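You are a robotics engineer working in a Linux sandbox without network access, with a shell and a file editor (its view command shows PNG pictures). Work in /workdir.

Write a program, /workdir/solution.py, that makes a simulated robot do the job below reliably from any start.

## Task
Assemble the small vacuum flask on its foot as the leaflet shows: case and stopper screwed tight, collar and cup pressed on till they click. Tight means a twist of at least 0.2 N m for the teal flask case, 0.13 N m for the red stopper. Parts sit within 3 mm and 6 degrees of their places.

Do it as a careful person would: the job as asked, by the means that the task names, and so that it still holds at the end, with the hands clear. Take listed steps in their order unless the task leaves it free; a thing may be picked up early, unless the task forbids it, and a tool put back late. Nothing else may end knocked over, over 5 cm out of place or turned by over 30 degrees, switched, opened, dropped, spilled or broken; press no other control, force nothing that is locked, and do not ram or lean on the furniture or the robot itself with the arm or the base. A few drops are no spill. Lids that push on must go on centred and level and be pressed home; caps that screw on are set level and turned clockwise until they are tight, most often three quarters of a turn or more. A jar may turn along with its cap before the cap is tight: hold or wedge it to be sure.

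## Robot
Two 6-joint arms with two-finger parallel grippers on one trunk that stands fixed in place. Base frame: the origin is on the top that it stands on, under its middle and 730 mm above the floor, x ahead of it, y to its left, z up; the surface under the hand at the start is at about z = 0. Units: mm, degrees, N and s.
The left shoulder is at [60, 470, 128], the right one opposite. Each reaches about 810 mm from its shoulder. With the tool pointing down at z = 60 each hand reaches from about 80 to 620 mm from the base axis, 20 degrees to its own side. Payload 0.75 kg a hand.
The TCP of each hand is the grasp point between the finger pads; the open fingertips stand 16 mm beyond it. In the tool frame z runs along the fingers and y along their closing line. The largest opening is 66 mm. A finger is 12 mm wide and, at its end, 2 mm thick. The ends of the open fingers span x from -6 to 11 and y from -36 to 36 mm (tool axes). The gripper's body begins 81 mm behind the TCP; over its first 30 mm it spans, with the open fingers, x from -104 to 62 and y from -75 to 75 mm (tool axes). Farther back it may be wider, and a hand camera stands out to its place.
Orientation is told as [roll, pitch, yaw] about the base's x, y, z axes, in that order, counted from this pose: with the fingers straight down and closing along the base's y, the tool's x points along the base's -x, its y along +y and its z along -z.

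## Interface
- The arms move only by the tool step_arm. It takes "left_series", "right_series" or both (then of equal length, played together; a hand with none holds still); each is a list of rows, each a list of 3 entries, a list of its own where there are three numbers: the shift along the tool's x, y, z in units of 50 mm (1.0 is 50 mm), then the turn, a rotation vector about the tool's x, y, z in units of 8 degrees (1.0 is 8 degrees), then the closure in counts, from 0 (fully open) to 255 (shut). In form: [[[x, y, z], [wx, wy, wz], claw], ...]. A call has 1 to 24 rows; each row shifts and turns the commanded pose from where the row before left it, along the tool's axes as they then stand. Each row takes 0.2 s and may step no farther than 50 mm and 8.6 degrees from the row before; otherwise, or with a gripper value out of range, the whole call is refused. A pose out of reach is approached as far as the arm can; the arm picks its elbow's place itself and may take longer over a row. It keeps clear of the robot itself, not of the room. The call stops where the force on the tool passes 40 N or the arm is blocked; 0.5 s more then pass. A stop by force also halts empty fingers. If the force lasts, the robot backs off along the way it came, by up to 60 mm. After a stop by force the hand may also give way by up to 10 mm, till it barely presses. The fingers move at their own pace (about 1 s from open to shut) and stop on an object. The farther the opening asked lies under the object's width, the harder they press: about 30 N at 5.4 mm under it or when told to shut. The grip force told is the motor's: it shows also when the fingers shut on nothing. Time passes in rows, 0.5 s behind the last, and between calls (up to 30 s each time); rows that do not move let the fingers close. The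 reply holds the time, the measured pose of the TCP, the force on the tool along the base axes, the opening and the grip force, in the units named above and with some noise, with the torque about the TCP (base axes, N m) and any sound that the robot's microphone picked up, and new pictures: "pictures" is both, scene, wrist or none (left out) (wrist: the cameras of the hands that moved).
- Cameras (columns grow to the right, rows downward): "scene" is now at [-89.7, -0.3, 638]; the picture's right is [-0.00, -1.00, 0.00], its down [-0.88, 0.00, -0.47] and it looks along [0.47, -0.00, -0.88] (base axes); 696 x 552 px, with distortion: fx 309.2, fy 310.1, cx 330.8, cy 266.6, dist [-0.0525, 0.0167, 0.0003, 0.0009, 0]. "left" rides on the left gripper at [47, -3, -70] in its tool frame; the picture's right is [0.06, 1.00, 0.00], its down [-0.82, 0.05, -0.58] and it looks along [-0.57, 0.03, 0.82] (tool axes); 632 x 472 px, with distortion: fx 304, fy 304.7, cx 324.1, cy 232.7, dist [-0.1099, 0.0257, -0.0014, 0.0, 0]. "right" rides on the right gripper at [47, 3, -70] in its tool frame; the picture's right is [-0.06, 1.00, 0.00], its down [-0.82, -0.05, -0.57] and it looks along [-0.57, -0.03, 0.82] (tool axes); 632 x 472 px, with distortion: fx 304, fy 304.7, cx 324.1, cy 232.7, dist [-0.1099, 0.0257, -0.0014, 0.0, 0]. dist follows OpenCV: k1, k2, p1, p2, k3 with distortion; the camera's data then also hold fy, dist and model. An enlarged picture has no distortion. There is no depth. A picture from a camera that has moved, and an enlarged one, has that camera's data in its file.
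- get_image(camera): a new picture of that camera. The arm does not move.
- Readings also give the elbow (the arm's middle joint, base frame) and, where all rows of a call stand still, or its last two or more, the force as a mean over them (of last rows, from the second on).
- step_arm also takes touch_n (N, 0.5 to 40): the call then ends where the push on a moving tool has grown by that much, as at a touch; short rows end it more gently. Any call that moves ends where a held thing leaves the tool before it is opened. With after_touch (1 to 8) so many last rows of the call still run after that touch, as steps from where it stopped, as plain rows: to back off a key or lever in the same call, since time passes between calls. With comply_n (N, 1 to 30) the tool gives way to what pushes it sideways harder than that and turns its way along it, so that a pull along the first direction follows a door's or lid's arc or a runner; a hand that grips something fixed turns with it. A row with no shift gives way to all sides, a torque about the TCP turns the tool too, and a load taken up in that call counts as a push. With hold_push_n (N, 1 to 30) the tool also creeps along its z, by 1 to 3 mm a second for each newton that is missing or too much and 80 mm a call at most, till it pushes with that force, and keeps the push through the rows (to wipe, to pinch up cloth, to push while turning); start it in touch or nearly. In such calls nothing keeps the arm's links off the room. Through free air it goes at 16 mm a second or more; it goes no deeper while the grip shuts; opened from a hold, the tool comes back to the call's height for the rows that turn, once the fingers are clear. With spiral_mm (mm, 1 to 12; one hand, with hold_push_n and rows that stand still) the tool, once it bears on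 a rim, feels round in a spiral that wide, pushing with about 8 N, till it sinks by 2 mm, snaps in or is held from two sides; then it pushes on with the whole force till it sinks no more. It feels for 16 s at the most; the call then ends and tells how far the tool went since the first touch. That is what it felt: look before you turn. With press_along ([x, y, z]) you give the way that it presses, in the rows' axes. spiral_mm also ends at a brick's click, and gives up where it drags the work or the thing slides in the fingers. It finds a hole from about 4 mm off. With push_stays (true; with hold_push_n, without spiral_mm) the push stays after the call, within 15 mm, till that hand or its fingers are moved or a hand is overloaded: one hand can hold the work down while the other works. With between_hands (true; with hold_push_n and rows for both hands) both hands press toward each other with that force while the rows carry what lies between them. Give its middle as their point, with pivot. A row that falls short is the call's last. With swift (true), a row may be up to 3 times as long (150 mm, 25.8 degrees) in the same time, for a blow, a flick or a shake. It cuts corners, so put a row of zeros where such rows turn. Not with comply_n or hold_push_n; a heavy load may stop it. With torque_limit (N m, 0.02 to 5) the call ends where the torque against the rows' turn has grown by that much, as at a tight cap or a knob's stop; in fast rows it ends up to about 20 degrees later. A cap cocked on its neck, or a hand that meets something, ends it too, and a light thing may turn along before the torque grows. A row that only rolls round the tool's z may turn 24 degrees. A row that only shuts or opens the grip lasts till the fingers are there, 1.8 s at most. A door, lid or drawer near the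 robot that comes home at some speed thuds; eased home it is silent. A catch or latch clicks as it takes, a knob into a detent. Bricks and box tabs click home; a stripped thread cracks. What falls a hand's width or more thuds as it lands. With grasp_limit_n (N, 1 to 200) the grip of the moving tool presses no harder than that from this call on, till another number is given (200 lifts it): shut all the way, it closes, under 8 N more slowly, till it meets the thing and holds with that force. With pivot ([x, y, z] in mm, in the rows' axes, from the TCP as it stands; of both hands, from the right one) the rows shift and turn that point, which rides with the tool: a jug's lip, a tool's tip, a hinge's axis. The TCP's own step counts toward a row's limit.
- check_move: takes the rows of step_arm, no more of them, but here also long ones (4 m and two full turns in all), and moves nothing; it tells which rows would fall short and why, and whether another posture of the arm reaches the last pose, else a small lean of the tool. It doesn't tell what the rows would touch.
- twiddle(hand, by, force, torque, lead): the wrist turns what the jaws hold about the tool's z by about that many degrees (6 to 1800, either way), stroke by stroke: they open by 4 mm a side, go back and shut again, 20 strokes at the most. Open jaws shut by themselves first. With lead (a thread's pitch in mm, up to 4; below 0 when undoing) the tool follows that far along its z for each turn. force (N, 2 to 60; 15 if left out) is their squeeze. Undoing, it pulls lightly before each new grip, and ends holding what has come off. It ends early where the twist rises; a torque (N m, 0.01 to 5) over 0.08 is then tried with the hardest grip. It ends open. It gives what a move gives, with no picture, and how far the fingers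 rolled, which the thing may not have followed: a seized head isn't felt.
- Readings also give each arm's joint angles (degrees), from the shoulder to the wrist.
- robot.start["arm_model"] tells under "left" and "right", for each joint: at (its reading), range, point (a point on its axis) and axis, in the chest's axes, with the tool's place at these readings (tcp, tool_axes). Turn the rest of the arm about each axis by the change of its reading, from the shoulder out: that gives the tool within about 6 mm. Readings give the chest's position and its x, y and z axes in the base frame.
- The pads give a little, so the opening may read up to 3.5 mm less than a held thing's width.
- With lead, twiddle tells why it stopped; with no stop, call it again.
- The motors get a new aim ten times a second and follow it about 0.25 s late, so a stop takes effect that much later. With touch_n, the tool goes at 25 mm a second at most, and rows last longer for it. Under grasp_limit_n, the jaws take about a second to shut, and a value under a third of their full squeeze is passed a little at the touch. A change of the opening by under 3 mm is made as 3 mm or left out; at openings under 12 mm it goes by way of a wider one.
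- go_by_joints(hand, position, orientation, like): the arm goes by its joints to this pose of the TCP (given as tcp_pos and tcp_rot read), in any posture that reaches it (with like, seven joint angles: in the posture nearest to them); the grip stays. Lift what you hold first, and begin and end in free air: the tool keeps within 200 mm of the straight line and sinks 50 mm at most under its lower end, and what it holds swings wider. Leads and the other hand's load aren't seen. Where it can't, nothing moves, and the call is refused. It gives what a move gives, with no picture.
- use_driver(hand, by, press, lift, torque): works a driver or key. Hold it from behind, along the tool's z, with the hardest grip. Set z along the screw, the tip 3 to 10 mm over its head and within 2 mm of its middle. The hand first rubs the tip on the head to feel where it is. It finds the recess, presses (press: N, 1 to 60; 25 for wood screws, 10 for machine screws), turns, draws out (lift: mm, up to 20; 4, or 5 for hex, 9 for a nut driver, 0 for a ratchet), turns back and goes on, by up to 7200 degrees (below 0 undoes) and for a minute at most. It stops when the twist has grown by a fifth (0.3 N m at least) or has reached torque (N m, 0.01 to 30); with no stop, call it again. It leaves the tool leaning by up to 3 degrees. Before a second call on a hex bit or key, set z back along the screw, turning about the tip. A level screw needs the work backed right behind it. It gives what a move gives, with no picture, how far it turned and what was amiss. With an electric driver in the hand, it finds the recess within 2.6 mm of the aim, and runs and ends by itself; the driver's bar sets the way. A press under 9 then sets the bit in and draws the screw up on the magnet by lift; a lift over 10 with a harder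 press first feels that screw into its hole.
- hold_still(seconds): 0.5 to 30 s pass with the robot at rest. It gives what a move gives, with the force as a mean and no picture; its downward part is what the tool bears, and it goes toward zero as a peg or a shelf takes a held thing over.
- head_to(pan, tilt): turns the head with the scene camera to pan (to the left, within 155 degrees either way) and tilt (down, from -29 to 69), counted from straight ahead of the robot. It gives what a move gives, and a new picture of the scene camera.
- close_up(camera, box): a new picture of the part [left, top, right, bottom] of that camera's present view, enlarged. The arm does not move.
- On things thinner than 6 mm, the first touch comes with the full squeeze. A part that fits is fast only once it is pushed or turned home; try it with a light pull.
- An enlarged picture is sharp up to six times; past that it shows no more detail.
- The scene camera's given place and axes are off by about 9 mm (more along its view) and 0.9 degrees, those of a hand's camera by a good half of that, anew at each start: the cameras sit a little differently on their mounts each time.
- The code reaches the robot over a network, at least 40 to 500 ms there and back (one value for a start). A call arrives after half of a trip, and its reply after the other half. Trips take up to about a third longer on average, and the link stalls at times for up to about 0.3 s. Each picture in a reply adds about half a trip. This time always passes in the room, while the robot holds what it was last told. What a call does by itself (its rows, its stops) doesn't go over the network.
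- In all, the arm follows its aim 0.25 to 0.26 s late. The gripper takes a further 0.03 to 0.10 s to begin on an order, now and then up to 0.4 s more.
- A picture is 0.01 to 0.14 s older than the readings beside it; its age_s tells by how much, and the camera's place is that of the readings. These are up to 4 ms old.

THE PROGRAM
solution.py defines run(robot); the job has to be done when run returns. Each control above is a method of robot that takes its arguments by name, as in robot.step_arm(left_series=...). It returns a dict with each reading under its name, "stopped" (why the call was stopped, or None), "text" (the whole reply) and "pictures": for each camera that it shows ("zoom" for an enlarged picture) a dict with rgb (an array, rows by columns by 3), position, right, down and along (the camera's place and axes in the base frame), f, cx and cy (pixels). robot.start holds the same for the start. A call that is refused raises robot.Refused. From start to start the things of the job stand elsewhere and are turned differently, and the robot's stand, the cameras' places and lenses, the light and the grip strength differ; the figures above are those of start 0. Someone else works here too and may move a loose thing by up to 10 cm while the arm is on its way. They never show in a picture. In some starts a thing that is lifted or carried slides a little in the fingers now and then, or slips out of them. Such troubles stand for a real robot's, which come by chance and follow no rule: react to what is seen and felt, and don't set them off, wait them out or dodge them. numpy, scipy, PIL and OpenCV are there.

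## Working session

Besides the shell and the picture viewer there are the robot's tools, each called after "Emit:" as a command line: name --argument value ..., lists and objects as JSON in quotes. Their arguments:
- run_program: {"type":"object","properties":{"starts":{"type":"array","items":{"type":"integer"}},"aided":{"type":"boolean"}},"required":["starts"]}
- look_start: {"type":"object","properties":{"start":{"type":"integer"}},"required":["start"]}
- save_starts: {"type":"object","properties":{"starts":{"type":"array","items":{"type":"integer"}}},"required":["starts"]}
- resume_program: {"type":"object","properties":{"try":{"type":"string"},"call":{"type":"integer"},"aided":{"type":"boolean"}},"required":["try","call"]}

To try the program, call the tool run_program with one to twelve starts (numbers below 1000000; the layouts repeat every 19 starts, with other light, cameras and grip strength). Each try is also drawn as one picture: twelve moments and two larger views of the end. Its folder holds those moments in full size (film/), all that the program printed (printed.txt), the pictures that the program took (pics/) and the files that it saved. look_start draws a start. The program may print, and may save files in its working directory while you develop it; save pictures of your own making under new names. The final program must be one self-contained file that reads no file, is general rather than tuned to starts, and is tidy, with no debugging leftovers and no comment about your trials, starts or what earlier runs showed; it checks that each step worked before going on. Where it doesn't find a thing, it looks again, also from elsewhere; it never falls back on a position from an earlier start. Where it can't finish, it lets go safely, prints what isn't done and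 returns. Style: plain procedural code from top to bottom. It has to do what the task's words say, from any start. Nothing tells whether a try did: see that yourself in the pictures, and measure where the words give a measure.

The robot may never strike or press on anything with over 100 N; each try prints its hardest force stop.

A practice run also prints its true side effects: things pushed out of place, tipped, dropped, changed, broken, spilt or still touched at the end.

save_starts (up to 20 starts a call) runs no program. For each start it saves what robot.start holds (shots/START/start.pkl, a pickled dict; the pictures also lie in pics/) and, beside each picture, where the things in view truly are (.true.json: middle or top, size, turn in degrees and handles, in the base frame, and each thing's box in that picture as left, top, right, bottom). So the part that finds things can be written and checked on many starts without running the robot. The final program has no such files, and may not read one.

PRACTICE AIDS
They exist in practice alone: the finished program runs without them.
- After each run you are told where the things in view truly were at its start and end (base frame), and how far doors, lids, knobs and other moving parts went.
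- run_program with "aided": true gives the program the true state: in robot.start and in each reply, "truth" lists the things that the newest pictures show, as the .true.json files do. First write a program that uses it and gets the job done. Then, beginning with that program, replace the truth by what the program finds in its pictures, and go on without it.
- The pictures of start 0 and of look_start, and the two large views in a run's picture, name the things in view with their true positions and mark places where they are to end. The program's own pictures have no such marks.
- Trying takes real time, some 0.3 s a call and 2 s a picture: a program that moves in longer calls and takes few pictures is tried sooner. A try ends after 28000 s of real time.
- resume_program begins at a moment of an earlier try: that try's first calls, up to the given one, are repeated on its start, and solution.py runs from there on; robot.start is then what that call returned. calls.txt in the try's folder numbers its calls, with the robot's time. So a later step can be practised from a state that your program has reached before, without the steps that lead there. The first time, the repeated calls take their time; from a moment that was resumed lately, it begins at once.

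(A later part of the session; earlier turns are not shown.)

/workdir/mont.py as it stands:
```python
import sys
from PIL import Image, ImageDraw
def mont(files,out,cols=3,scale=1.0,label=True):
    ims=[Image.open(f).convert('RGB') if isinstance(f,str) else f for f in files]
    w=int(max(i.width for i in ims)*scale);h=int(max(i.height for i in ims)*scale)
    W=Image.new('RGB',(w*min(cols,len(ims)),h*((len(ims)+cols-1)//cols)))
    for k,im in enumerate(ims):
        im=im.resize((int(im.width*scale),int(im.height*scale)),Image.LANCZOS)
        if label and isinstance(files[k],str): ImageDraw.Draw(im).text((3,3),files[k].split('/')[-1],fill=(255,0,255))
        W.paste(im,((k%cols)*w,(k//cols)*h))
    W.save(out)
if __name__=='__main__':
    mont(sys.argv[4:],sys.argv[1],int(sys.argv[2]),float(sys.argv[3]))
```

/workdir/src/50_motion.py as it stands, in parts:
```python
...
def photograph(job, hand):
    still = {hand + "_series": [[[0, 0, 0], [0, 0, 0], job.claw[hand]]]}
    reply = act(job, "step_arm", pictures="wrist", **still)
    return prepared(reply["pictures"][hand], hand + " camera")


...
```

Emit:
run_program --starts '[104,105,106,107,108,109,110,111,112,113,114,115]'

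```text
start 104: the program ran to its end; ended at 1216 s after 668 calls; force stops 0; side effects: none; picture: runs/062_start104/film.png
truly, at the start (base frame, mm): black liner cushion middle [133.0, -95.0, 10.0], turned -51.0 degrees; silvered glass liner middle [392.0, -210.0, 24.0], turned 30.0 degrees; orange shoulder ring middle [149.0, 198.0, 7.0], turned -176.0 degrees; white mouth seal middle [431.0, 142.0, 6.0], turned 178.0 degrees; teal flask case middle [394.0, 15.0, 24.0], turned -27.0 degrees; cream pouring collar middle [181.0, -250.0, 11.0], turned 40.0 degrees; red stopper middle [193.0, -385.0, 15.0], turned -162.0 degrees; cream cup middle [361.0, -395.0, 29.0], turned -35.0 degrees; flask foot middle [250.0, -120.0, 16.0], turned -90.0 degrees; flask leaflet middle [574.0, -120.0, 133.0], turned -90.0 degrees
truly, at the end (base frame, mm): teal flask case middle [250.0, -108.0, 105.0], turned -90.0 degrees; cream pouring collar middle [250.0, -120.0, 193.0], turned -58.0 degrees; red stopper middle [250.0, -120.0, 203.0], turned 70.0 degrees; cream cup middle [250.0, -120.0, 194.0], turned 15.0 degrees; burnt flower die middle [220.0, 490.0, 16.0], turned -90.0 degrees; silver foil guide middle [260.0, 670.0, 40.0], turned -90.0 degrees; black die frame middle [260.0, 670.0, 29.0], turned -90.0 degrees; foil head leaflet middle [574.0, 670.0, 133.0], turned -90.0 degrees; flask foot middle [250.0, -120.0, 16.0], turned -91.0 degrees
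#191 Trouble: the seal can't be brought to its seat as it is held.
#668 The flask is assembled.

start 105: the program ran to its end; ended at 1114 s after 611 calls; force stops 0; side effects: none; picture: runs/062_start105/film.png
truly, at the start (base frame, mm): black liner cushion middle [395.0, -143.0, 10.0], turned -42.0 degrees; silvered glass liner middle [215.0, 184.0, 24.0], turned 86.0 degrees; orange shoulder ring middle [384.0, 121.0, 7.0], turned -108.0 degrees; white mouth seal middle [122.0, -61.0, 6.0], turned -114.0 degrees; teal flask case middle [210.0, -276.0, 24.0], turned 112.0 degrees; cream pouring collar middle [373.0, -230.0, 11.0], turned 108.0 degrees; red stopper middle [118.0, -143.0, 15.0], turned 114.0 degrees; cream cup middle [362.0, -53.0, 29.0], turned -139.0 degrees; flask foot middle [250.0, -70.0, 16.0], turned -90.0 degrees; flask leaflet middle [562.0, -112.0, 133.0], turned -90.0 degrees
truly, at the end (base frame, mm): teal flask case middle [250.0, -58.0, 105.0], turned -91.0 degrees; cream pouring collar middle [250.0, -70.0, 193.0], turned 94.0 degrees; red stopper middle [250.0, -70.0, 203.0], turned -47.0 degrees; cream cup middle [250.0, -70.0, 194.0], turned 153.0 degrees; burnt flower die middle [220.0, 540.0, 16.0], turned -90.0 degrees; silver foil guide middle [260.0, 720.0, 40.0], turned -90.0 degrees; new flower die middle [260.0, 720.0, 32.0], turned -90.0 degrees; black die frame middle [260.0, 720.0, 29.0], turned -90.0 degrees; foil head leaflet middle [574.0, 720.0, 133.0], turned -90.0 degrees
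#396 Trouble: the stopper is not where it was.
#611 The flask is assembled.

start 106: the program ran to its end; ended at 992 s after 588 calls; force stops 0; side effects: none; picture: runs/062_start106/film.png
truly, at the start (base frame, mm): black liner cushion middle [438.0, 195.0, 10.0], turned -3.0 degrees; silvered glass liner middle [301.0, 190.0, 24.0], turned -32.0 degrees; orange shoulder ring middle [190.0, 195.0, 7.0], turned 155.0 degrees; white mouth seal middle [411.0, -57.0, 6.0], turned -137.0 degrees; teal flask case middle [391.0, -193.0, 24.0], turned -180.0 degrees; cream pouring collar middle [428.0, 66.0, 11.0], turned 49.0 degrees; red stopper middle [261.0, -100.0, 15.0], turned -53.0 degrees; cream cup middle [139.0, 43.0, 29.0], turned -112.0 degrees; flask foot middle [300.0, 30.0, 16.0], turned -90.0 degrees; flask leaflet middle [624.0, 30.0, 133.0], turned -90.0 degrees
truly, at the end (base frame, mm): teal flask case middle [300.0, 42.0, 105.0], turned -90.0 degrees; cream cup middle [300.0, 30.0, 194.0], turned -56.0 degrees; burnt flower die middle [270.0, 640.0, 16.0], turned -90.0 degrees; silver foil guide middle [310.0, 820.0, 40.0], turned -90.0 degrees; new flower die middle [310.0, 820.0, 32.0], turned -90.0 degrees; black die frame middle [310.0, 820.0, 29.0], turned -90.0 degrees
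#588 The flask is assembled.

start 107: the program ran to its end; ended at 2269 s after 1321 calls; force stops 0; side effects: none; picture: runs/062_start107/film.png
truly, at the start (base frame, mm): black liner cushion middle [137.0, 228.0, 10.0], turned 5.0 degrees; silvered glass liner middle [347.0, -49.0, 24.0], turned -83.0 degrees; orange shoulder ring middle [217.0, 306.0, 7.0], turned -24.0 degrees; white mouth seal middle [355.0, 207.0, 6.0], turned 86.0 degrees; teal flask case middle [145.0, -93.0, 24.0], turned 49.0 degrees; cream pouring collar middle [94.0, 124.0, 11.0], turned 23.0 degrees; red stopper middle [260.0, -287.0, 15.0], turned 125.0 degrees; cream cup middle [121.0, -232.0, 29.0], turned -12.0 degrees; flask leaflet middle [524.0, 30.0, 133.0], turned -90.0 degrees; flask foot middle [200.0, 30.0, 16.0], turned -90.0 degrees
truly, at the end (base frame, mm): black liner cushion middle [200.0, 30.0, 27.0], turned 39.0 degrees; silvered glass liner middle [200.0, 30.0, 99.0], turned -140.0 degrees; orange shoulder ring middle [200.0, 30.0, 152.0], turned 26.0 degrees; white mouth seal middle [278.0, 217.0, 6.0], turned 133.0 degrees; teal flask case middle [145.0, -93.0, 24.0], turned 49.0 degrees; cream pouring collar middle [94.0, 124.0, 11.0], turned 23.0 degrees; red stopper middle [260.0, -287.0, 15.0], turned 125.0 degrees; cream cup middle [121.0, -232.0, 29.0], turned -12.0 degrees; burnt flower die middle [170.0, 640.0, 16.0], turned -90.0 degrees; silver foil guide middle [210.0, 820.0, 40.0], turned -90.0 degrees; new flower die middle [210.0, 820.0, 32.0], turned -90.0 degrees; black die frame middle [210.0, 820.0, 29.0], turned -90.0 degrees
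#197 Trouble: the seal slipped out of the fingers.
#464 Trouble: the seal sits badly in the fingers.
#496 Trouble: the seal slipped out of the fingers.
#546 Trouble: the seal sits badly in the fingers.
#698 Trouble: the left arm was stopped: stopped in row 2 (left hand): the held thing left the tool; the commanded pose is now the measured one.
#708 Trouble: the seal is not where it was.
#823 Trouble: the fingers missed the seal.
#905 Trouble: the seal sits badly in the fingers.
#1036 Trouble: the seal sits badly in the fingers.
#1098 Trouble: the seal slipped out of the fingers.
#1118 Trouble: the seal slipped out of the fingers.
#1167 Trouble: the seal slipped out of the fingers.
#1321 Not done: seal, case, collar, stopper, cup.

start 108: the program ran to its end; ended at 1051 s after 610 calls; force stops 0; side effects: none; picture: runs/062_start108/film.png
truly, at the start (base frame, mm): black liner cushion middle [201.0, 39.0, 10.0], turned -145.0 degrees; silvered glass liner middle [240.0, 175.0, 24.0], turned 40.0 degrees; orange shoulder ring middle [442.0, 157.0, 7.0], turned 101.0 degrees; white mouth seal middle [251.0, 305.0, 6.0], turned -87.0 degrees; teal flask case middle [391.0, -18.0, 25.0], turned -19.0 degrees; cream pouring collar middle [229.0, -115.0, 11.0], turned 6.0 degrees; red stopper middle [331.0, -137.0, 15.0], turned -84.0 degrees; cream cup middle [298.0, -248.0, 29.0], turned -23.0 degrees; flask foot middle [300.0, -20.0, 16.0], turned -90.0 degrees; flask leaflet middle [607.0, -92.0, 133.0], turned -95.0 degrees
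truly, at the end (base frame, mm): teal flask case middle [300.0, -8.0, 105.0], turned -93.0 degrees; cream pouring collar middle [300.0, -20.0, 193.0], turned -60.0 degrees; red stopper middle [300.0, -20.0, 203.0], turned -106.0 degrees; cream cup middle [300.0, -20.0, 194.0], turned 3.0 degrees; burnt flower die middle [270.0, 590.0, 16.0], turned -90.0 degrees; silver foil guide middle [310.0, 770.0, 40.0], turned -90.0 degrees; new flower die middle [310.0, 770.0, 32.0], turned -90.0 degrees; black die frame middle [310.0, 770.0, 29.0], turned -90.0 degrees
#130 Trouble: the ring is not where it was.
#610 The flask is assembled.

start 109: the program ran to its end; ended at 1144 s after 592 calls; force stops 0; side effects: none; picture: runs/062_start109/film.png
truly, at the start (base frame, mm): black liner cushion middle [204.0, 194.0, 10.0], turned 111.0 degrees; silvered glass liner middle [379.0, 279.0, 24.0], turned -127.0 degrees; orange shoulder ring middle [376.0, 141.0, 7.0], turned 163.0 degrees; white mouth seal middle [274.0, 366.0, 6.0], turned -103.0 degrees; teal flask case middle [397.0, 9.0, 24.0], turned -156.0 degrees; cream pouring collar middle [95.0, 147.0, 11.0], turned -8.0 degrees; red stopper middle [282.0, -140.0, 15.0], turned 10.0 degrees; cream cup middle [20.0, -106.0, 29.0], turned -156.0 degrees; flask foot middle [250.0, 80.0, 16.0], turned -90.0 degrees; flask leaflet middle [575.0, 62.0, 133.0], turned -91.0 degrees
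truly, at the end (base frame, mm): teal flask case middle [251.0, 92.0, 105.0], turned -94.0 degrees; cream pouring collar middle [250.0, 80.0, 193.0], turned 12.0 degrees; red stopper middle [250.0, 80.0, 203.0], turned -82.0 degrees; cream cup middle [250.0, 81.0, 195.0], turned 159.0 degrees; burnt flower die middle [220.0, 690.0, 16.0], turned -90.0 degrees
#592 The flask is assembled.

start 110: the program ran to its end; ended at 1225 s after 630 calls; force stops 0; side effects: none; picture: runs/062_start110/film.png
truly, at the start (base frame, mm): black liner cushion middle [342.0, 315.0, 10.0], turned 42.0 degrees; silvered glass liner middle [159.0, -27.0, 24.0], turned -139.0 degrees; orange shoulder ring middle [475.0, 181.0, 7.0], turned 105.0 degrees; white mouth seal middle [435.0, 32.0, 6.0], turned 125.0 degrees; teal flask case middle [413.0, -186.0, 24.0], turned 28.0 degrees; cream pouring collar middle [297.0, -305.0, 11.0], turned -61.0 degrees; red stopper middle [195.0, -139.0, 15.0], turned -94.0 degrees; cream cup middle [292.0, -164.0, 29.0], turned 118.0 degrees; flask foot middle [300.0, 30.0, 16.0], turned -90.0 degrees; flask leaflet middle [620.0, 46.0, 133.0], turned -90.0 degrees
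truly, at the end (base frame, mm): teal flask case middle [301.0, 42.0, 105.0], turned -93.0 degrees; cream cup middle [300.0, 30.0, 195.0], turned 155.0 degrees; burnt flower die middle [270.0, 640.0, 16.0], turned -90.0 degrees; silver foil guide middle [310.0, 820.0, 40.0], turned -90.0 degrees; new flower die middle [310.0, 820.0, 32.0], turned -90.0 degrees; black die frame middle [310.0, 820.0, 29.0], turned -90.0 degrees
#222 Trouble: the case slipped out of the fingers.
#630 The flask is assembled.

start 111: the program ran to its end; ended at 1118 s after 669 calls; force stops 0; side effects: none; picture: runs/062_start111/film.png
truly, at the start (base frame, mm): black liner cushion middle [179.0, -15.0, 10.0], turned 92.0 degrees; silvered glass liner middle [63.0, 121.0, 24.0], turned -115.0 degrees; orange shoulder ring middle [221.0, 293.0, 7.0], turned 73.0 degrees; white mouth seal middle [361.0, 315.0, 6.0], turned -137.0 degrees; teal flask case middle [369.0, -68.0, 24.0], turned 138.0 degrees; cream pouring collar middle [317.0, -234.0, 11.0], turned 53.0 degrees; red stopper middle [208.0, -104.0, 15.0], turned 133.0 degrees; cream cup middle [396.0, 121.0, 29.0], turned -7.0 degrees; flask foot middle [250.0, 80.0, 16.0], turned -90.0 degrees; flask leaflet middle [565.0, 96.0, 133.0], turned -90.0 degrees
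truly, at the end (base frame, mm): teal flask case middle [251.0, 92.0, 105.0], turned -92.0 degrees; cream cup middle [250.0, 80.0, 194.0], turned -9.0 degrees; burnt flower die middle [220.0, 690.0, 16.0], turned -90.0 degrees
#59 Trouble: the cushion slipped out of the fingers.
#669 The flask is assembled.

start 112: the program ran to its end; ended at 1021 s after 627 calls; force stops 0; side effects: none; picture: runs/062_start112/film.png
truly, at the start (base frame, mm): black liner cushion middle [416.0, 137.0, 10.0], turned -169.0 degrees; silvered glass liner middle [169.0, 223.0, 24.0], turned -180.0 degrees; orange shoulder ring middle [150.0, 71.0, 7.0], turned 149.0 degrees; white mouth seal middle [336.0, 34.0, 6.0], turned -4.0 degrees; teal flask case middle [370.0, -107.0, 24.0], turned -15.0 degrees; cream pouring collar middle [283.0, -294.0, 11.0], turned 155.0 degrees; red stopper middle [233.0, -200.0, 15.0], turned 87.0 degrees; cream cup middle [131.0, -52.0, 29.0], turned -11.0 degrees; flask foot middle [250.0, -20.0, 16.0], turned -90.0 degrees; flask leaflet middle [573.0, -22.0, 133.0], turned -89.0 degrees
truly, at the end (base frame, mm): teal flask case middle [250.0, -8.0, 105.0], turned -89.0 degrees; cream pouring collar middle [250.0, -20.0, 193.0], turned 172.0 degrees; red stopper middle [250.0, -20.0, 203.0], turned 82.0 degrees; cream cup middle [250.0, -20.0, 194.0], turned -11.0 degrees; burnt flower die middle [220.0, 590.0, 16.0], turned -90.0 degrees; silver foil guide middle [260.0, 770.0, 40.0], turned -90.0 degrees; black die frame middle [260.0, 770.0, 29.0], turned -90.0 degrees
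#627 The flask is assembled.

start 113: the program ran to its end; ended at 1057 s after 635 calls; force stops 0; side effects: none; picture: runs/062_start113/film.png
truly, at the start (base frame, mm): black liner cushion middle [454.0, 178.0, 10.0], turned -127.0 degrees; silvered glass liner middle [242.0, 243.0, 24.0], turned -22.0 degrees; orange shoulder ring middle [187.0, 89.0, 7.0], turned -158.0 degrees; white mouth seal middle [319.0, 363.0, 6.0], turned 166.0 degrees; teal flask case middle [398.0, -166.0, 24.0], turned 97.0 degrees; cream pouring collar middle [106.0, -23.0, 11.0], turned -13.0 degrees; red stopper middle [256.0, -196.0, 15.0], turned 161.0 degrees; cream cup middle [137.0, -109.0, 29.0], turned -94.0 degrees; flask foot middle [300.0, 30.0, 16.0], turned -90.0 degrees; flask leaflet middle [615.0, 33.0, 133.0], turned -87.0 degrees
truly, at the end (base frame, mm): teal flask case middle [300.0, 42.0, 105.0], turned -92.0 degrees; cream cup middle [300.0, 30.0, 194.0], turned -165.0 degrees; burnt flower die middle [270.0, 640.0, 16.0], turned -90.0 degrees; silver foil guide middle [310.0, 820.0, 40.0], turned -90.0 degrees; new flower die middle [310.0, 820.0, 32.0], turned -90.0 degrees; black die frame middle [310.0, 820.0, 29.0], turned -90.0 degrees
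#635 The flask is assembled.

start 114: the program ran to its end; ended at 1132 s after 636 calls; force stops 0; side effects: none; picture: runs/062_start114/film.png
truly, at the start (base frame, mm): black liner cushion middle [226.0, 178.0, 10.0], turned -175.0 degrees; silvered glass liner middle [260.0, 303.0, 24.0], turned 67.0 degrees; orange shoulder ring middle [93.0, 129.0, 7.0], turned -72.0 degrees; white mouth seal middle [108.0, 38.0, 6.0], turned -49.0 degrees; teal flask case middle [379.0, -123.0, 24.0], turned -6.0 degrees; cream pouring collar middle [251.0, -195.0, 11.0], turned -10.0 degrees; red stopper middle [420.0, 24.0, 15.0], turned -72.0 degrees; cream cup middle [272.0, -320.0, 29.0], turned -162.0 degrees; flask foot middle [250.0, 30.0, 16.0], turned -90.0 degrees; flask leaflet middle [575.0, -8.0, 133.0], turned -89.0 degrees
truly, at the end (base frame, mm): teal flask case middle [250.0, 42.0, 105.0], turned -89.0 degrees; cream cup middle [250.0, 30.0, 194.0], turned 144.0 degrees; burnt flower die middle [220.0, 640.0, 16.0], turned -90.0 degrees; silver foil guide middle [260.0, 820.0, 40.0], turned -90.0 degrees; black die frame middle [260.0, 820.0, 29.0], turned -90.0 degrees
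#636 The flask is assembled.

start 115: the program ran to its end; ended at 2924 s after 1524 calls; force stops 0; side effects: none; picture: runs/062_start115/film.png
truly, at the start (base frame, mm): black liner cushion middle [110.0, 10.0, 10.0], turned -40.0 degrees; silvered glass liner middle [177.0, -197.0, 24.0], turned 69.0 degrees; orange shoulder ring middle [405.0, 88.0, 7.0], turned -3.0 degrees; white mouth seal middle [275.0, 55.0, 6.0], turned 91.0 degrees; teal flask case middle [357.0, -205.0, 24.0], turned 160.0 degrees; cream pouring collar middle [220.0, 121.0, 11.0], turned -83.0 degrees; red stopper middle [121.0, -99.0, 15.0], turned 75.0 degrees; cream cup middle [199.0, -399.0, 29.0], turned -149.0 degrees; flask foot middle [250.0, -20.0, 16.0], turned -90.0 degrees; flask leaflet middle [574.0, -20.0, 133.0], turned -90.0 degrees
truly, at the end (base frame, mm): teal flask case middle [256.0, -10.0, 105.0], turned -123.0 degrees; cream pouring collar middle [250.0, -20.0, 193.0], turned -120.0 degrees; red stopper middle [250.0, -20.0, 203.0], turned -9.0 degrees; cream cup middle [250.0, -20.0, 194.0], turned 127.0 degrees; burnt flower die middle [220.0, 590.0, 16.0], turned -90.0 degrees; silver foil guide middle [260.0, 770.0, 40.0], turned -90.0 degrees; new flower die middle [260.0, 770.0, 32.0], turned -90.0 degrees; black die frame middle [260.0, 770.0, 29.0], turned -90.0 degrees
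#158 Trouble: the ring slipped out of the fingers.
#284 Trouble: the seal does not go into its seat.
#286 Trouble: the seal slipped out of the fingers.
#361 Trouble: the seal does not go into its seat.
#423 Trouble: the seal slipped out of the fingers.
#817 Trouble: the seal slipped out of the fingers.
#840 Trouble: the seal sits badly in the fingers.
#904 Trouble: the seal sits badly in the fingers.
#966 Trouble: the seal slipped out of the fingers.
#1182 The handle will not point the way that the leaflet shows.
#1524 The flask is assembled.
```

```bash
cd /workdir; awk '/> mount seal/{f=1} f' runs/062_start107/dev.txt | grep -vE "^  #.*_series': 1\} " | grep -vE "survey|< lower|> lower" | sed -E "s/step_arm //; s/\{'(left|right)_series': /{/; s/ +/ /g; s/ sd \[.*//" | cut -c1-150 | head -150
```

```text
> mount seal
> way_to_seat seal
< way_to_seat part=seal tilt=10 width=9 shut=0 opening=27 back=42.5 cost=1.0 hand=left turn=320 cpu 2.5
> pick
 #178 306.9s l {2} at [248.1 470.9 279.4] F [0.5, 0.2, 1.9] open 27.1 grip 0.1 
 #179 309.8s l {11} at [357.3 223.5 64.6] F [0.6, 0.3, 0.7] open 27.1 grip 0.0 
 049@180 left seal share 0.68 n 277 surprise 0.8 step [-0.6 -0.91 0.48 -0.06 -0.02 0.12]
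 #181 312.0s l {3} at [360.8 219.6 38.8] F [-0.1, 0.2, 0.9] open 27.1 grip 0.0 
 050@184 left seal share 0.76 n 241 surprise 0.9 step [ 0.15 -0.16 0.06 0.01 0.02 0.06]
 #185 315.8s l {2} at [365.5 215.2 28.4] F [0.3, -0.9, 2.3] open 27.1 grip 0.0 
 CLOSE seal left [-0.1 -0.6 -1.8] calls 8
 #193 324.1s l {2, 'grasp_limit_n': 10} at [362.6 217.6 17.9] F [-0.8, -0.2, 4.0] open 8.4 grip 20.6 
 051@194 left seal share 0.90 n 144 surprise 4.5 step [-2.78 2.3 0.56 -0.15 0.78 -3.2 ]
 #195 327.4s l {4} at [362. 217.9 50.8] F [0.5, 0.2, -1.7] open 8.4 grip 20.8 
 052@196 left seal share 0.91 n 147 surprise 1.2 step [-0.74 0.72 1.18 -0.22 0.22 -0.15]
< pick None cpu 2.4
> insert
LOST 197 stopped in row 6 (left hand): the held thing left the tool; the commanded pose is now the measured one None [('left', array([284., 144., 172.
!! Trouble: the seal slipped out of the fingers.
 #198 332.3s go_by_joints l {} at [284. 144.2 171.9] F [0.4, 0.1, -0.3] open 0.0 grip 26.0 
 #199 335.5s l {13} at [251.3 470. 280.1] F [1.6, 0.1, 1.5] open 0.0 grip 26.4 
> mount seal
> way_to_seat seal
< way_to_seat None cpu 0.0
> way_to_table seal
< way_to_table ['part=seal tilt=140 width=38 shut=33 opening=54 back=59.0 cost=2.1 hand=left turn=290', '[280. 245. 19.] axis [-0. -0.98 0.17]'] cpu 9
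> pick
 #205 349.6s l {2} at [249.2 471.4 278.8] F [0.2, 0.2, -0.5] open 54.6 grip 0.1 
 #206 353.1s l {14} at [347.2 240.7 61.6] F [0.6, -0.1, 1.2] open 54.6 grip 0.2 
 053@207 left seal share 0.67 n 316 surprise 0.4 step [-0.28 -0.56 -0.19 0.04 0.01 -0.03]
 #208 355.4s l {3} at [342. 226. 43.6] F [1.0, 0.3, 1.4] open 54.6 grip 0.1 
 054@209 left seal share 0.74 n 319 surprise 1.3 step [ 0.26 0.18 -0.1 0.04 -0. -0.05]
 #210 357.8s l {4} at [334. 204.7 17.4] F [0.9, -0.2, 1.2] open 54.6 grip 0.0 
 CLOSE seal left [ 0.2 -0.2 0.1] calls 2
 #212 361.7s l {2, 'grasp_limit_n': 10} at [332.1 204. 14.2] F [-4.5, 2.9, 10.1] open 31.7 grip 2.4 
 055@213 left seal share 0.49 n 259 surprise 2.3 step [ 1.81 1.06 3.73 -2.07 0.84 0.67]
 #214 365.6s l {4} at [330.5 205. 46.4] F [-0.6, 0.2, -1.6] open 34.2 grip 0.0 
 056@215 left seal share 0.71 n 320 surprise 3.8 step [-0.49 -4.03 13.8 3.98 -1.56 -0.07]
< pick None cpu 2.3
> lay_out
 #216 373.0s l {24} at [281.7 267.5 53.7] F [3.3, 0.4, -1.4] open 34.2 grip 0.1 
 057@218 left seal share 0.23 n 317 surprise 1.9 step [ 0.96 -1.2 8.26 -0. 0. -0.21]
 #219 376.6s l {2} at [280.6 271.5 46.3] F [1.2, 0.2, 1.7] open 34.2 grip 0.0 
 #226 383.1s l {2} at [280.8 271.5 22.4] F [0.4, 0.7, 0.6] open 54.2 grip 0.0 
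 #227 384.8s l {5} at [279.5 309.2 45.4] F [2.2, 0.4, -1.4] open 54.2 grip 0.0 
 #228 390.1s l {23} at [250.2 470. 279.2] F [-0.3, -0.2, -2.0] open 54.2 grip 0.0 
< lay_out None cpu 1.1
< mount None cpu 12.5
> mount seal
> way_to_seat seal
< way_to_seat None cpu 0.0
> way_to_table seal
< way_to_table ['part=seal tilt=140 width=38 shut=33 opening=54 back=59.0 cost=2.1 hand=left turn=290', '[280. 245. 19.] axis [-0. -0.98 0.17]'] cpu 9
> pick
 #234 404.1s l {2} at [250.2 470.3 282.7] F [0.1, 0.6, -0.1] open 54.2 grip 0.1 
 #235 407.6s l {14} at [344.2 241.3 61.6] F [1.0, -0.4, 1.0] open 54.2 grip 0.1 
 058@236 left seal share 0.69 n 316 surprise 0.4 step [-0.21 -0.68 -0.19 0.04 0.01 -0.03]
 #237 409.8s l {3} at [339.4 227.1 41.4] F [0.3, -0.9, 2.0] open 54.2 grip 0.1 
 059@238 left seal share 0.71 n 319 surprise 1.4 step [ 0.23 0.27 0.01 0.04 0.01 -0.01]
 #239 412.4s l {4} at [331.7 205. 20.3] F [0.6, -0.5, 1.2] open 54.2 grip 0.1 
 CLOSE seal left [ 0.7 -0.6 0. ] calls 4
 #243 417.7s l {2, 'grasp_limit_n': 10} at [329.1 205.3 14.3] F [-1.3, 0.7, 7.8] open 32.1 grip 2.1 
 060@244 left seal share 0.51 n 302 surprise 0.6 step [ 0.13 -0. 0.56 -0.95 -1.2 0.14]
 #245 420.9s l {4} at [327.5 206.5 46.3] F [-0.9, -0.3, -2.2] open 31.7 grip 0.4 
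 061@246 left seal share 0.55 n 276 surprise 2.0 step [ 0.59 2.18 -6.54 0.24 1.22 1.94]
< pick None cpu 2.1
> lay_out
 #247 428.3s l {24} at [277. 262.3 65.5] F [0.7, 0.3, 2.1] open 31.5 grip 0.0 
 #248 429.7s l {4} at [281.6 262. 57.8] F [0.4, -0.6, 1.5] open 31.5 grip 0.1 
 062@249 left seal share 0.12 n 272 surprise 0.6 step [ 0.04 0.08 0.05 -0.08 -0.05 0.03]
 #250 432.5s l {2} at [282.2 262.8 50. ] F [0.5, -0.3, 1.7] open 31.5 grip 0.0 
 #257 438.8s l {2} at [282.7 264.2 25.3] F [1.8, 0.1, 0.6] open 54.4 grip 0.0 
 #258 440.5s l {5} at [282.9 302.8 47.2] F [0.0, 0.5, -1.5] open 54.4 grip 0.1 
 #259 445.8s l {23} at [250.1 468.7 277.8] F [-0.4, 1.1, -2.3] open 54.4 grip 0.1 
< lay_out None cpu 1.2
< mount None cpu 13.0
> mount seal
> way_to_seat seal
< way_to_seat None cpu 0.0
> way_to_table seal
< way_to_table ['part=seal tilt=140 width=38 shut=33 opening=54 back=59.0 cost=2.1 hand=left turn=290', '[280. 245. 19.] axis [-0. -0.98 0.17]'] cpu 8
> pick
 #265 458.3s l {2} at [250.1 468.9 281.3] F [1.3, 0.5, 0.5] open 54.4 grip 0.0 
 #266 461.8s l {14} at [344.4 242.6 60.6] F [0.5, -0.1, 1.4] open 54.4 grip 0.1 
 063@267 left seal share 0.70 n 318 surprise 0.4 step [-0.35 -0.29 -0.25 0.04 0.02 -0.04]
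 #268 464.0s l {3} at [338.1 228.5 43.5] F [1.5, -0.3, 0.0] open 54.4 grip 0.1 
 064@269 left seal share 0.72 n 319 surprise 0.9 step [-0.01 -0.17 -0.13 0.01 -0. 0.05]
 #270 466.4s l {4} at [329. 206.4 18.9] F [0.9, -0.2, 1.0] open 54.4 grip 0.0 
 #274 469.8s go_by_joints l {} at [329. 206.4 14.5] F [-0.9, 0.7, 1.7] open 54.6 grip 0.5 
 CLOSE seal left [-1.2 0.5 0.2] calls 6
 #276 472.8s l {2, 'grasp_limit_n': 10} at [328.3 207.2 16. ] F [0.9, -0.2, -1.0] open 32.8 grip 2.6 
 065@277 left seal share 0.60 n 304 surprise 0.5 step [ 0.09 -0.14 0.25 -1.03 -0.78 0.08]
 #278 476.0s l {4} at [327.5 207.9 48.9] F [-0.5, -0.4, -2.2] open 32.1 grip 0.9 
 066@279 left seal share 0.82 n 325 surprise 1.3 step [ 0.23 -0.26 5.35 -1.34 -0.95 0.09]
< pick None cpu 2.1
> lay_out
 #280 484.8s l {23} at [280.9 281.4 56.4] F [2.3, 0.1, -1.5] open 32.1 grip 0.0 
 067@281 left seal share 0.09 n 325 surprise 0.5 step [-0.1 0.17 -2.21 0.06 -0.13 0.01]
 #282 487.5s l {2} at [281.6 281.8 51.4] F [0.7, 0.1, 1.0] open 32.1 grip 0.0 
 #283 488.6s l {2} at [282.2 281.7 44.2] F [0.8, -0.2, 1.3] open 32.1 grip 0.1 
 #290 494.9s l {2} at [283. 282.1 25.9] F [0.1, 0.1, 1.1] open 54.2 grip 0.2 
 #291 496.6s l {5} at [280.1 318.1 49.9] F [-0.7, -0.5, -2.2] open 54.2 grip 0.0 
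 #292 501.6s l {22} at [250.9 470.7 280. ] F [0.0, 0.6, -1.7] open 54.2 grip 0.1 
< lay_out None cpu 2.9
< mount None cpu 13.2
> mount seal
> way_to_seat seal
< way_to_seat None cpu 0.0
> way_to_table seal
< way_to_table ['part=seal tilt=140 width=38 shut=33 opening=54 back=59.0 cost=2.1 hand=left turn=290', '[280. 245. 19.] axis [-0. -0.98 0.17]'] cpu 8
> pick
 #298 514.0s l {2} at [250.8 470.9 283.4] F [0.8, -0.2, -1.2] open 54.2 grip 0.0 
 #299 517.5s l {14} at [341.8 244.4 61. ] F [1.7, 0.1, 1.0] open 54.2 grip 0.0 
 068@300 left seal share 0.70 n 317 surprise 0.4 step [ 0.06 -0.47 -0.2 0.04 0.02 -0.01]
 #301 519.8s l {3} at [335.8 229.8 43. ] F [0.4, 0.2, 0.9] open 54.2 grip 0.0 
 069@302 left seal share 0.73 n 319 surprise 0.6 step [-0.14 0.08 -0.27 0.04 0.02 0.02]
 #303 522.3s l {4} at [327.2 207.3 18.6] F [1.5, -0.6, 1.3] open 54.2 grip 0.1 
 CLOSE seal left [ 0.2 -0.4 -0.1] calls 3
 #306 526.8s l {2, 'grasp_limit_n': 10} at [325.9 206.7 13.9] F [-0.7, 3.0, 8.1] open 33.8 grip 2.3 
 070@307 left seal share 0.53 n 285 surprise 0.9 step [ 0.26 -0.39 2.29 0.43 0.13 0.02]
 #308 530.0s l {4} at [324.4 207.6 46.2] F [-0.3, 0.8, -1.9] open 33.6 grip 2.3 
 071@309 left seal share 0.57 n 291 surprise 0.7 step [-0.25 0.11 -0.02 0.8 1.41 -0.19]
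< pick None cpu 2.0
> lay_out
 #310 537.3s l {24} at [277.5 262.5 64.8] F [0.4, 0.0, 0.3] open 33.2 grip 0.2 
 #311 538.7s l {4} at [282.1 262.5 56.5] F [1.0, 0.8, 1.5] open 33.2 grip 0.2 
 072@312 left seal share 0.18 n 290 surprise 1.0 step [-0.24 0.53 -3.53 0.14 0.07 -0.02]
 #313 541.6s l {2} at [283.1 262.9 48.6] F [1.5, 1.4, 0.8] open 33.2 grip 0.0 
 #320 548.0s l {2} at [281.9 262.5 24.1] F [0.3, 1.3, -0.1] open 54.2 grip 0.2 
 #321 549.6s l {5} at [282.6 302.5 45.3] F [2.5, -0.2, -2.7] open 54.2 grip 0.0 
 #322 555.1s l {24} at [251.2 470.5 278.5] F [0.8, 0.8, -2.0] open 54.2 grip 0.0 
< lay_out None cpu 1.1
< mount None cpu 11.2
> mount seal
> way_to_seat seal
< way_to_seat None cpu 0.0
> way_to_table seal
< way_to_table ['part=seal tilt=140 width=38 shut=33 opening=54 back=59.0 cost=2.0 hand=left turn=300', '[280. 245. 19.] axis [-0. -0.98 0.17]'] cpu 7
> pick
 #328 566.5s l {2} at [251.3 470.5 281.7] F [0.7, 1.0, -0.7] open 54.2 grip 0.1 
 #329 569.7s l {13} at [341.3 244.4 62. ] F [0.9, -0.6, 0.8] open 54.2 grip 0.0 
 073@330 left seal share 0.68 n 318 surprise 0.1 step [-0.01 -0.19 0.01 0.01 -0. 0.01]
 #331 572.0s l {3} at [333.8 230.8 42.8] F [1.9, -0.2, 1.0] open 54.2 grip 0.1 
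 074@332 left seal share 0.72 n 317 surprise 1.0 step [-0.03 -0.17 -0.18 0.01 -0. 0.05]
 #333 574.4s l {4} at [320.6 210. 17.7] F [0.8, -0.1, 1.7] open 54.2 grip 0.1 
 CLOSE seal left [-0.7 -0.1 -0.2] calls 3
 #336 578.7s l {2, 'grasp_limit_n': 10} at [320.5 208.5 14. ] F [-2.2, 1.4, 3.7] open 33.2 grip 2.2 
 075@337 left seal share 0.50 n 305 surprise 0.9 step [ 0.35 -0.32 0.32 -1.39 -1.8 0.1 ]
 #338 582.0s l {4} at [320.6 209. 46.3] F [-0.9, 0.4, -2.0] open 32.8 grip 0.4 
 076@339 left seal share 0.52 n 308 surprise 3.1 step [ 0.48 -0.5 8.6 0.14 -0.28 0.04]
```

View /workdir/runs/062_start107/film.png

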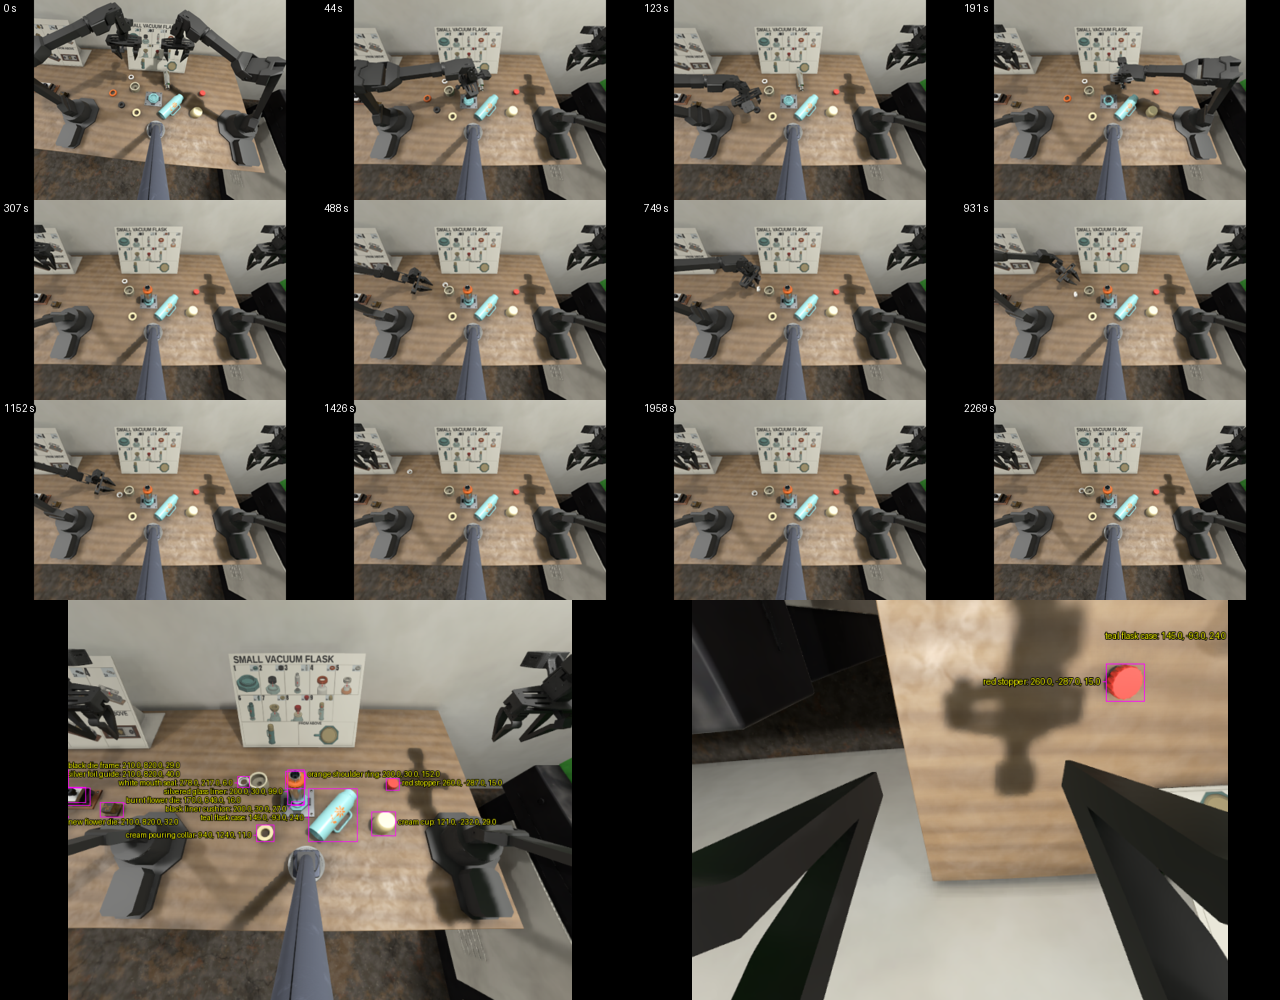

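```bash
cd /workdir && cd runs/062_start107 && python3 ../../mont.py /tmp/a.png 4 0.27 m051_seal.jpg m052_seal.jpg m054_seal.jpg m055_seal.jpg m056_seal.jpg m060_seal.jpg m061_seal.jpg m065_seal.jpg m066_seal.jpg m070_seal.jpg m071_seal.jpg m072_seal.jpg; cd ../..; for r in 107 115; do echo == $r; awk '/> mount (seal|ring)/{f=1} f' runs/062_start$r/dev.txt | grep -E "^< way_to_table|^< way_to_seat part|!!|grasp_limit|SEATED|^> mount case" | sed -E "s/step_arm //; s/\{'(left|right)_series': /{/; s/ +/ /g; s/ cpu.*//; s/part=seal //; s/width=[0-9]* shut=[0-9]* opening=[0-9]* //; s/2, 'grasp_limit_n': //;s/ cost=[0-9.]*//" | cut -c1-130 | sed '/mount case/,$d' | tail -n +$([ $r = 107 ] && echo 24 || echo 1); done
```

```text
== 107
< way_to_table ['tilt=-40 back=56.0 hand=left turn=180', '[320. 240. 0.] axis [0. 0. 1.]']
 #461 790.4s l {10} at [280.3 248.3 27.2] F [-0.6, -0.4, 2.5] open 31.3 grip 0.6 
!! Trouble: the seal sits badly in the fingers.
< way_to_table ['tilt=90 back=59.0 hand=left turn=0', '[280. 235. 19.] axis [ 0. 1. -0.]']
 #493 840.0s l {10} at [279.1 234.3 27.7] F [0.3, -0.5, 2.8] open 33.0 grip 2.5 
!! Trouble: the seal slipped out of the fingers.
< way_to_table ['tilt=75 back=59.0 hand=left turn=0', '[280. 235. 19.] axis [ 0. 1. -0.]']
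 #512 868.7s l {10} at [289.9 248.8 27.3] F [-0.9, -0.1, 1.9] open 32.5 grip 0.0 
< way_to_seat tilt=10 back=42.5 hand=left turn=320
< way_to_table ['tilt=-40 back=56.0 hand=left turn=180', '[320. 240. 0.] axis [0. 0. 1.]']
 #543 919.7s l {10} at [239.6 259.4 28.4] F [-1.0, 1.1, 0.6] open 31.1 grip 1.0 
!! Trouble: the seal sits badly in the fingers.
< way_to_table ['tilt=75 back=59.0 hand=left turn=0', '[280. 235. 19.] axis [ 0. 1. -0.]']
 #603 1029.5s l {10} at [241.1 247.9 26.7] F [0.4, 0.6, 1.8] open 31.5 grip 1.6 
< way_to_table ['tilt=140 back=59.0 hand=left turn=290', '[280. 245. 19.] axis [-0. -0.98 0.17]']
 #636 1082.9s l {10} at [247.2 235.5 15. ] F [1.3, -0.6, -1.0] open 32.5 grip 0.3 
< way_to_table ['tilt=140 back=59.0 hand=left turn=290', '[280. 245. 19.] axis [-0. -0.98 0.17]']
 #669 1137.8s l {10} at [247.9 234.1 14.8] F [0.1, -0.7, -0.8] open 32.5 grip 1.3 
< way_to_table ['tilt=140 back=59.0 hand=left turn=290', '[280. 245. 19.] axis [-0. -0.98 0.17]']
 #698 1188.2s l {10} at [246.3 236.2 14. ] F [1.4, -1.5, 1.4] open 32.8 grip 1.5 stopped in row 2 (left hand): the held thing left
!! Trouble: the left arm was stopped: stopped in row 2 (left hand): the held thing left the tool; the commanded pose is now the me
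< way_to_table ['tilt=-125 back=56.0 hand=left turn=120', '[280. 245. 19.] axis [-0. -0.98 0.17]']
!! Trouble: the seal is not where it was.
< way_to_table ['tilt=140 back=59.0 hand=left turn=120', '[280. 245. 19.] axis [-0. -0.98 0.17]']
 #725 1242.5s l {10} at [466.4 465.6 13.3] F [-2.4, -0.7, 6.9] open 32.1 grip 1.6 
< way_to_table ['tilt=140 back=59.0 hand=left turn=110', '[280. 245. 19.] axis [-0. -0.98 0.17]']
 #760 1299.0s l {10} at [465.6 464.3 13.5] F [1.2, -0.9, 3.8] open 33.0 grip 1.0 
< way_to_table ['tilt=140 back=59.0 hand=left turn=110', '[280. 245. 19.] axis [-0. -0.98 0.17]']
 #790 1352.4s l {10} at [459.4 470.9 13.2] F [-0.8, -0.7, 3.3] open 31.1 grip 0.8 
< way_to_table ['tilt=140 back=59.0 hand=left turn=110', '[280. 245. 19.] axis [-0. -0.98 0.17]']
 #823 1409.6s l {10} at [455.7 472.4 14.6] F [1.6, 0.3, -1.8] open 24.1 grip 1.3 
!! Trouble: the fingers missed the seal.
< way_to_table ['tilt=-125 back=56.0 hand=left turn=290', '[280. 245. 19.] axis [-0. -0.98 0.17]']
 #838 1439.2s l {10} at [444.3 481.4 17. ] F [1.3, 0.2, 2.2] open 31.5 grip 1.2 
< way_to_table ['tilt=-125 back=56.0 hand=left turn=290', '[280. 245. 19.] axis [-0. -0.98 0.17]']
 #873 1493.1s l {10} at [443.6 482.6 18. ] F [0.7, 0.3, -1.6] open 31.5 grip 1.1 
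< way_to_table ['tilt=-125 back=56.0 hand=left turn=280', '[280. 245. 19.] axis [-0. -0.98 0.17]']
 #902 1543.2s l {10} at [440.3 484.1 17.3] F [-1.2, -1.1, 4.2] open 30.9 grip 2.1 
!! Trouble: the seal sits badly in the fingers.
< way_to_table ['tilt=140 back=59.0 hand=left turn=70', '[280. 245. 19.] axis [-0. -0.98 0.17]']
 #965 1662.2s l {10} at [443.6 484.7 13.9] F [0.2, -0.8, 4.5] open 33.4 grip 1.0 
< way_to_table ['tilt=-90 back=64.0 hand=left turn=180', '[280. 235. 19.] axis [ 0. 1. -0.]']
 #1002 1720.1s l {10} at [280.7 245.8 21.6] F [0.7, 0.0, 0.8] open 32.5 grip 0.9 
< way_to_table ['tilt=-90 back=64.0 hand=left turn=180', '[280. 235. 19.] axis [ 0. 1. -0.]']
 #1033 1767.1s l {10} at [230.7 254.1 24.2] F [0.5, 1.0, 4.0] open 32.1 grip 3.3 
!! Trouble: the seal sits badly in the fingers.
< way_to_table ['tilt=75 back=59.0 hand=left turn=0', '[280. 235. 19.] axis [ 0. 1. -0.]']
 #1064 1821.3s l {10} at [172.1 260.1 28.4] F [-0.9, 0.3, 0.7] open 31.1 grip 0.7 
< way_to_table ['tilt=75 back=59.0 hand=left turn=0', '[280. 235. 19.] axis [ 0. 1. -0.]']
 #1094 1870.8s l {10} at [172.4 258.9 27.1] F [-1.2, -0.5, 1.4] open 34.6 grip 5.3 
!! Trouble: the seal slipped out of the fingers.
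< way_to_table ['tilt=90 back=59.0 hand=left turn=0', '[280. 235. 19.] axis [ 0. 1. -0.]']
 #1114 1902.5s l {10} at [135.6 254.6 28.6] F [0.3, -1.1, 2.7] open 33.0 grip 1.6 
!! Trouble: the seal slipped out of the fingers.
< way_to_table ['tilt=75 back=59.0 hand=left turn=0', '[280. 235. 19.] axis [ 0. 1. -0.]']
 #1134 1932.9s l {10} at [158.6 245.8 28. ] F [-0.4, 0.5, 2.1] open 33.4 grip 1.8 
< way_to_table ['tilt=140 back=59.0 hand=left turn=340', '[280. 245. 19.] axis [-0. -0.98 0.17]']
 #1164 1982.0s l {10} at [265.9 269.2 14.1] F [1.7, 3.4, 9.5] open 33.8 grip 2.6 
!! Trouble: the seal slipped out of the fingers.
< way_to_table ['tilt=-125 back=56.0 hand=left turn=130', '[280. 245. 19.] axis [-0. -0.98 0.17]']
 #1214 2080.4s l {10} at [260.7 274.9 17.3] F [2.7, 1.2, 4.9] open 33.2 grip 1.1 
< way_to_table ['tilt=-125 back=56.0 hand=left turn=130', '[280. 245. 19.] axis [-0. -0.98 0.17]']
 #1246 2135.8s l {10} at [258.4 273.3 17.6] F [0.3, -1.2, 0.7] open 31.9 grip 1.1 
< way_to_table ['tilt=-125 back=56.0 hand=left turn=110', '[280. 245. 19.] axis [-0. -0.98 0.17]']
 #1276 2189.2s l {10} at [283.5 216.7 17.5] F [-1.1, 1.3, 6.7] open 31.5 grip 1.2 
< way_to_table ['tilt=-125 back=56.0 hand=left turn=110', '[280. 245. 19.] axis [-0. -0.98 0.17]']
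 #1305 2241.4s l {10} at [280.5 219.3 18. ] F [-0.4, -0.2, 1.3] open 31.9 grip 0.8 
!! Not done: seal, case, collar, stopper, cup.
== 115
< way_to_seat part=ring tilt=10 back=46 hand=left turn=320
 #154 330.3s l {10} at [399.4 88.4 18.2] F [0.5, 0.1, 5.4] open 50.2 grip 8.6 
!! Trouble: the ring slipped out of the fingers.
< way_to_seat part=ring tilt=10 back=46 hand=left turn=320
 #178 374.6s l {10} at [402.8 91. 18.3] F [0.5, 0.6, 7.0] open 49.0 grip 9.3 
SEATED ring 0 True [-0. 0.2 0.8] 0.4 None
< way_to_seat tilt=-20 back=42.5 hand=left turn=50
 #225 449.7s l {10} at [260.1 70.3 17.1] F [0.0, 2.1, 10.3] open 9.1 grip 16.7 
!! Trouble: the seal does not go into its seat.
!! Trouble: the seal slipped out of the fingers.
< way_to_seat tilt=10 back=42.5 hand=left turn=310
 #303 566.0s l {10} at [268.7 248.6 19.4] F [0.4, -0.2, 5.8] open 8.4 grip 20.5 
!! Trouble: the seal does not go into its seat.
< way_to_seat tilt=10 back=42.5 hand=left turn=320
 #419 767.0s l {10} at [292.4 251. 19.5] F [-0.5, 0.5, 2.2] open 8.0 grip 19.1 
!! Trouble: the seal slipped out of the fingers.
< way_to_table ['tilt=-125 back=56.0 hand=left turn=130', '[284. 236. 19.] axis [-0.7 0.7 0.17]']
 #440 814.1s l {10} at [275.3 198.4 17.2] F [-1.6, 0.6, 2.5] open 31.9 grip 0.6 
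< way_to_table ['tilt=-125 back=56.0 hand=left turn=130', '[284. 236. 19.] axis [-0.7 0.7 0.17]']
 #468 872.0s l {10} at [275.6 197.7 17.3] F [1.9, 0.6, 5.4] open 33.1 grip 1.6 
< way_to_table ['tilt=-125 back=56.0 hand=left turn=130', '[284. 236. 19.] axis [-0.7 0.7 0.17]']
 #499 933.5s l {10} at [275.1 199.2 18.3] F [1.0, -0.7, -1.5] open 31.2 grip 0.2 
< way_to_table ['tilt=-125 back=56.0 hand=left turn=130', '[284. 236. 19.] axis [-0.7 0.7 0.17]']
 #531 996.9s l {10} at [272.6 267.8 18.1] F [0.4, -0.3, 0.0] open 33.4 grip 2.1 
< way_to_table ['tilt=-125 back=56.0 hand=left turn=130', '[284. 236. 19.] axis [-0.7 0.7 0.17]']
 #564 1060.7s l {10} at [274.9 267.1 17.5] F [-1.7, 1.8, 4.6] open 32.3 grip 1.1 
< way_to_table ['tilt=-125 back=56.0 hand=left turn=130', '[284. 236. 19.] axis [-0.7 0.7 0.17]']
 #598 1125.5s l {10} at [274.8 267.7 19.4] F [0.4, -0.1, 0.4] open 33.4 grip 0.9 
< way_to_table ['tilt=-125 back=56.0 hand=left turn=130', '[284. 236. 19.] axis [-0.7 0.7 0.17]']
 #628 1188.3s l {10} at [274.5 267.7 17.6] F [2.2, -0.6, 2.8] open 33.4 grip 0.9 
< way_to_table ['tilt=-125 back=56.0 hand=left turn=130', '[284. 236. 19.] axis [-0.7 0.7 0.17]']
 #661 1251.9s l {10} at [271.2 271.1 18. ] F [-1.4, 0.8, 0.4] open 33.4 grip 0.9 
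< way_to_table ['tilt=-125 back=56.0 hand=left turn=130', '[284. 236. 19.] axis [-0.7 0.7 0.17]']
 #691 1312.2s l {10} at [270.5 257.8 17.8] F [-0.2, 0.6, 4.9] open 32.7 grip 1.4 
< way_to_table ['tilt=-125 back=56.0 hand=left turn=130', '[284. 236. 19.] axis [-0.7 0.7 0.17]']
 #719 1370.2s l {10} at [271.2 257.2 17.6] F [0.0, -0.9, 2.0] open 31.5 grip 2.8 
< way_to_table ['tilt=-125 back=56.0 hand=left turn=130', '[284. 236. 19.] axis [-0.7 0.7 0.17]']
 #752 1434.0s l {10} at [262.9 261.7 18.8] F [0.3, -0.8, -1.1] open 33.1 grip 0.7 
< way_to_table ['tilt=-125 back=56.0 hand=left turn=130', '[284. 236. 19.] axis [-0.7 0.7 0.17]']
 #784 1496.8s l {10} at [264.4 260. 17.4] F [0.1, 1.3, 4.8] open 31.5 grip 1.4 
< way_to_seat tilt=30 back=42.5 hand=left turn=220
< way_to_table ['tilt=-40 back=56.0 hand=left turn=200', '[280. 240. 0.] axis [0. 0. 1.]']
 #814 1555.6s l {10} at [274.4 251. 29.5] F [-0.9, 1.5, 2.2] open 33.1 grip 1.5 
!! Trouble: the seal slipped out of the fingers.
< way_to_table ['tilt=-125 back=56.0 hand=left turn=130', '[284. 236. 19.] axis [-0.7 0.7 0.17]']
 #837 1602.4s l {10} at [260.6 266.6 17.4] F [-0.6, 2.8, 9.0] open 32.3 grip 2.6 
!! Trouble: the seal sits badly in the fingers.
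< way_to_table ['tilt=-125 back=56.0 hand=left turn=130', '[284. 236. 19.] axis [-0.7 0.7 0.17]']
 #865 1662.1s l {10} at [260.2 265.3 17.4] F [1.3, 1.1, 6.2] open 32.3 grip 0.9 
< way_to_table ['tilt=-125 back=56.0 hand=left turn=130', '[284. 236. 19.] axis [-0.7 0.7 0.17]']
 #901 1729.9s l {10} at [256.9 268.3 17.7] F [-0.4, -0.1, -0.1] open 31.5 grip 1.4 
!! Trouble: the seal sits badly in the fingers.
< way_to_table ['tilt=-125 back=56.0 hand=left turn=130', '[284. 236. 19.] axis [-0.7 0.7 0.17]']
 #963 1869.1s l {10} at [255.8 267.2 18.4] F [0.9, -0.3, -1.2] open 33.4 grip 0.1 
!! Trouble: the seal slipped out of the fingers.
< way_to_table ['tilt=-125 back=56.0 hand=left turn=130', '[284. 236. 19.] axis [-0.7 0.7 0.17]']
 #983 1914.5s l {10} at [253.7 269.5 17.8] F [0.7, 3.2, 9.5] open 33.1 grip 3.4 
< way_to_table ['tilt=-125 back=56.0 hand=left turn=130', '[284. 236. 19.] axis [-0.7 0.7 0.17]']
 #1013 1975.6s l {10} at [252.8 269.2 18.2] F [-0.9, 0.3, 1.2] open 31.2 grip 0.5 
< way_to_seat tilt=30 back=42.5 hand=left turn=220
 #1043 2033.0s l {10} at [295.8 233.4 21.7] F [1.4, -0.9, 3.8] open 9.9 grip 8.3 
SEATED seal 0 True [-0.3 0. 1.5] 0.3 None
```

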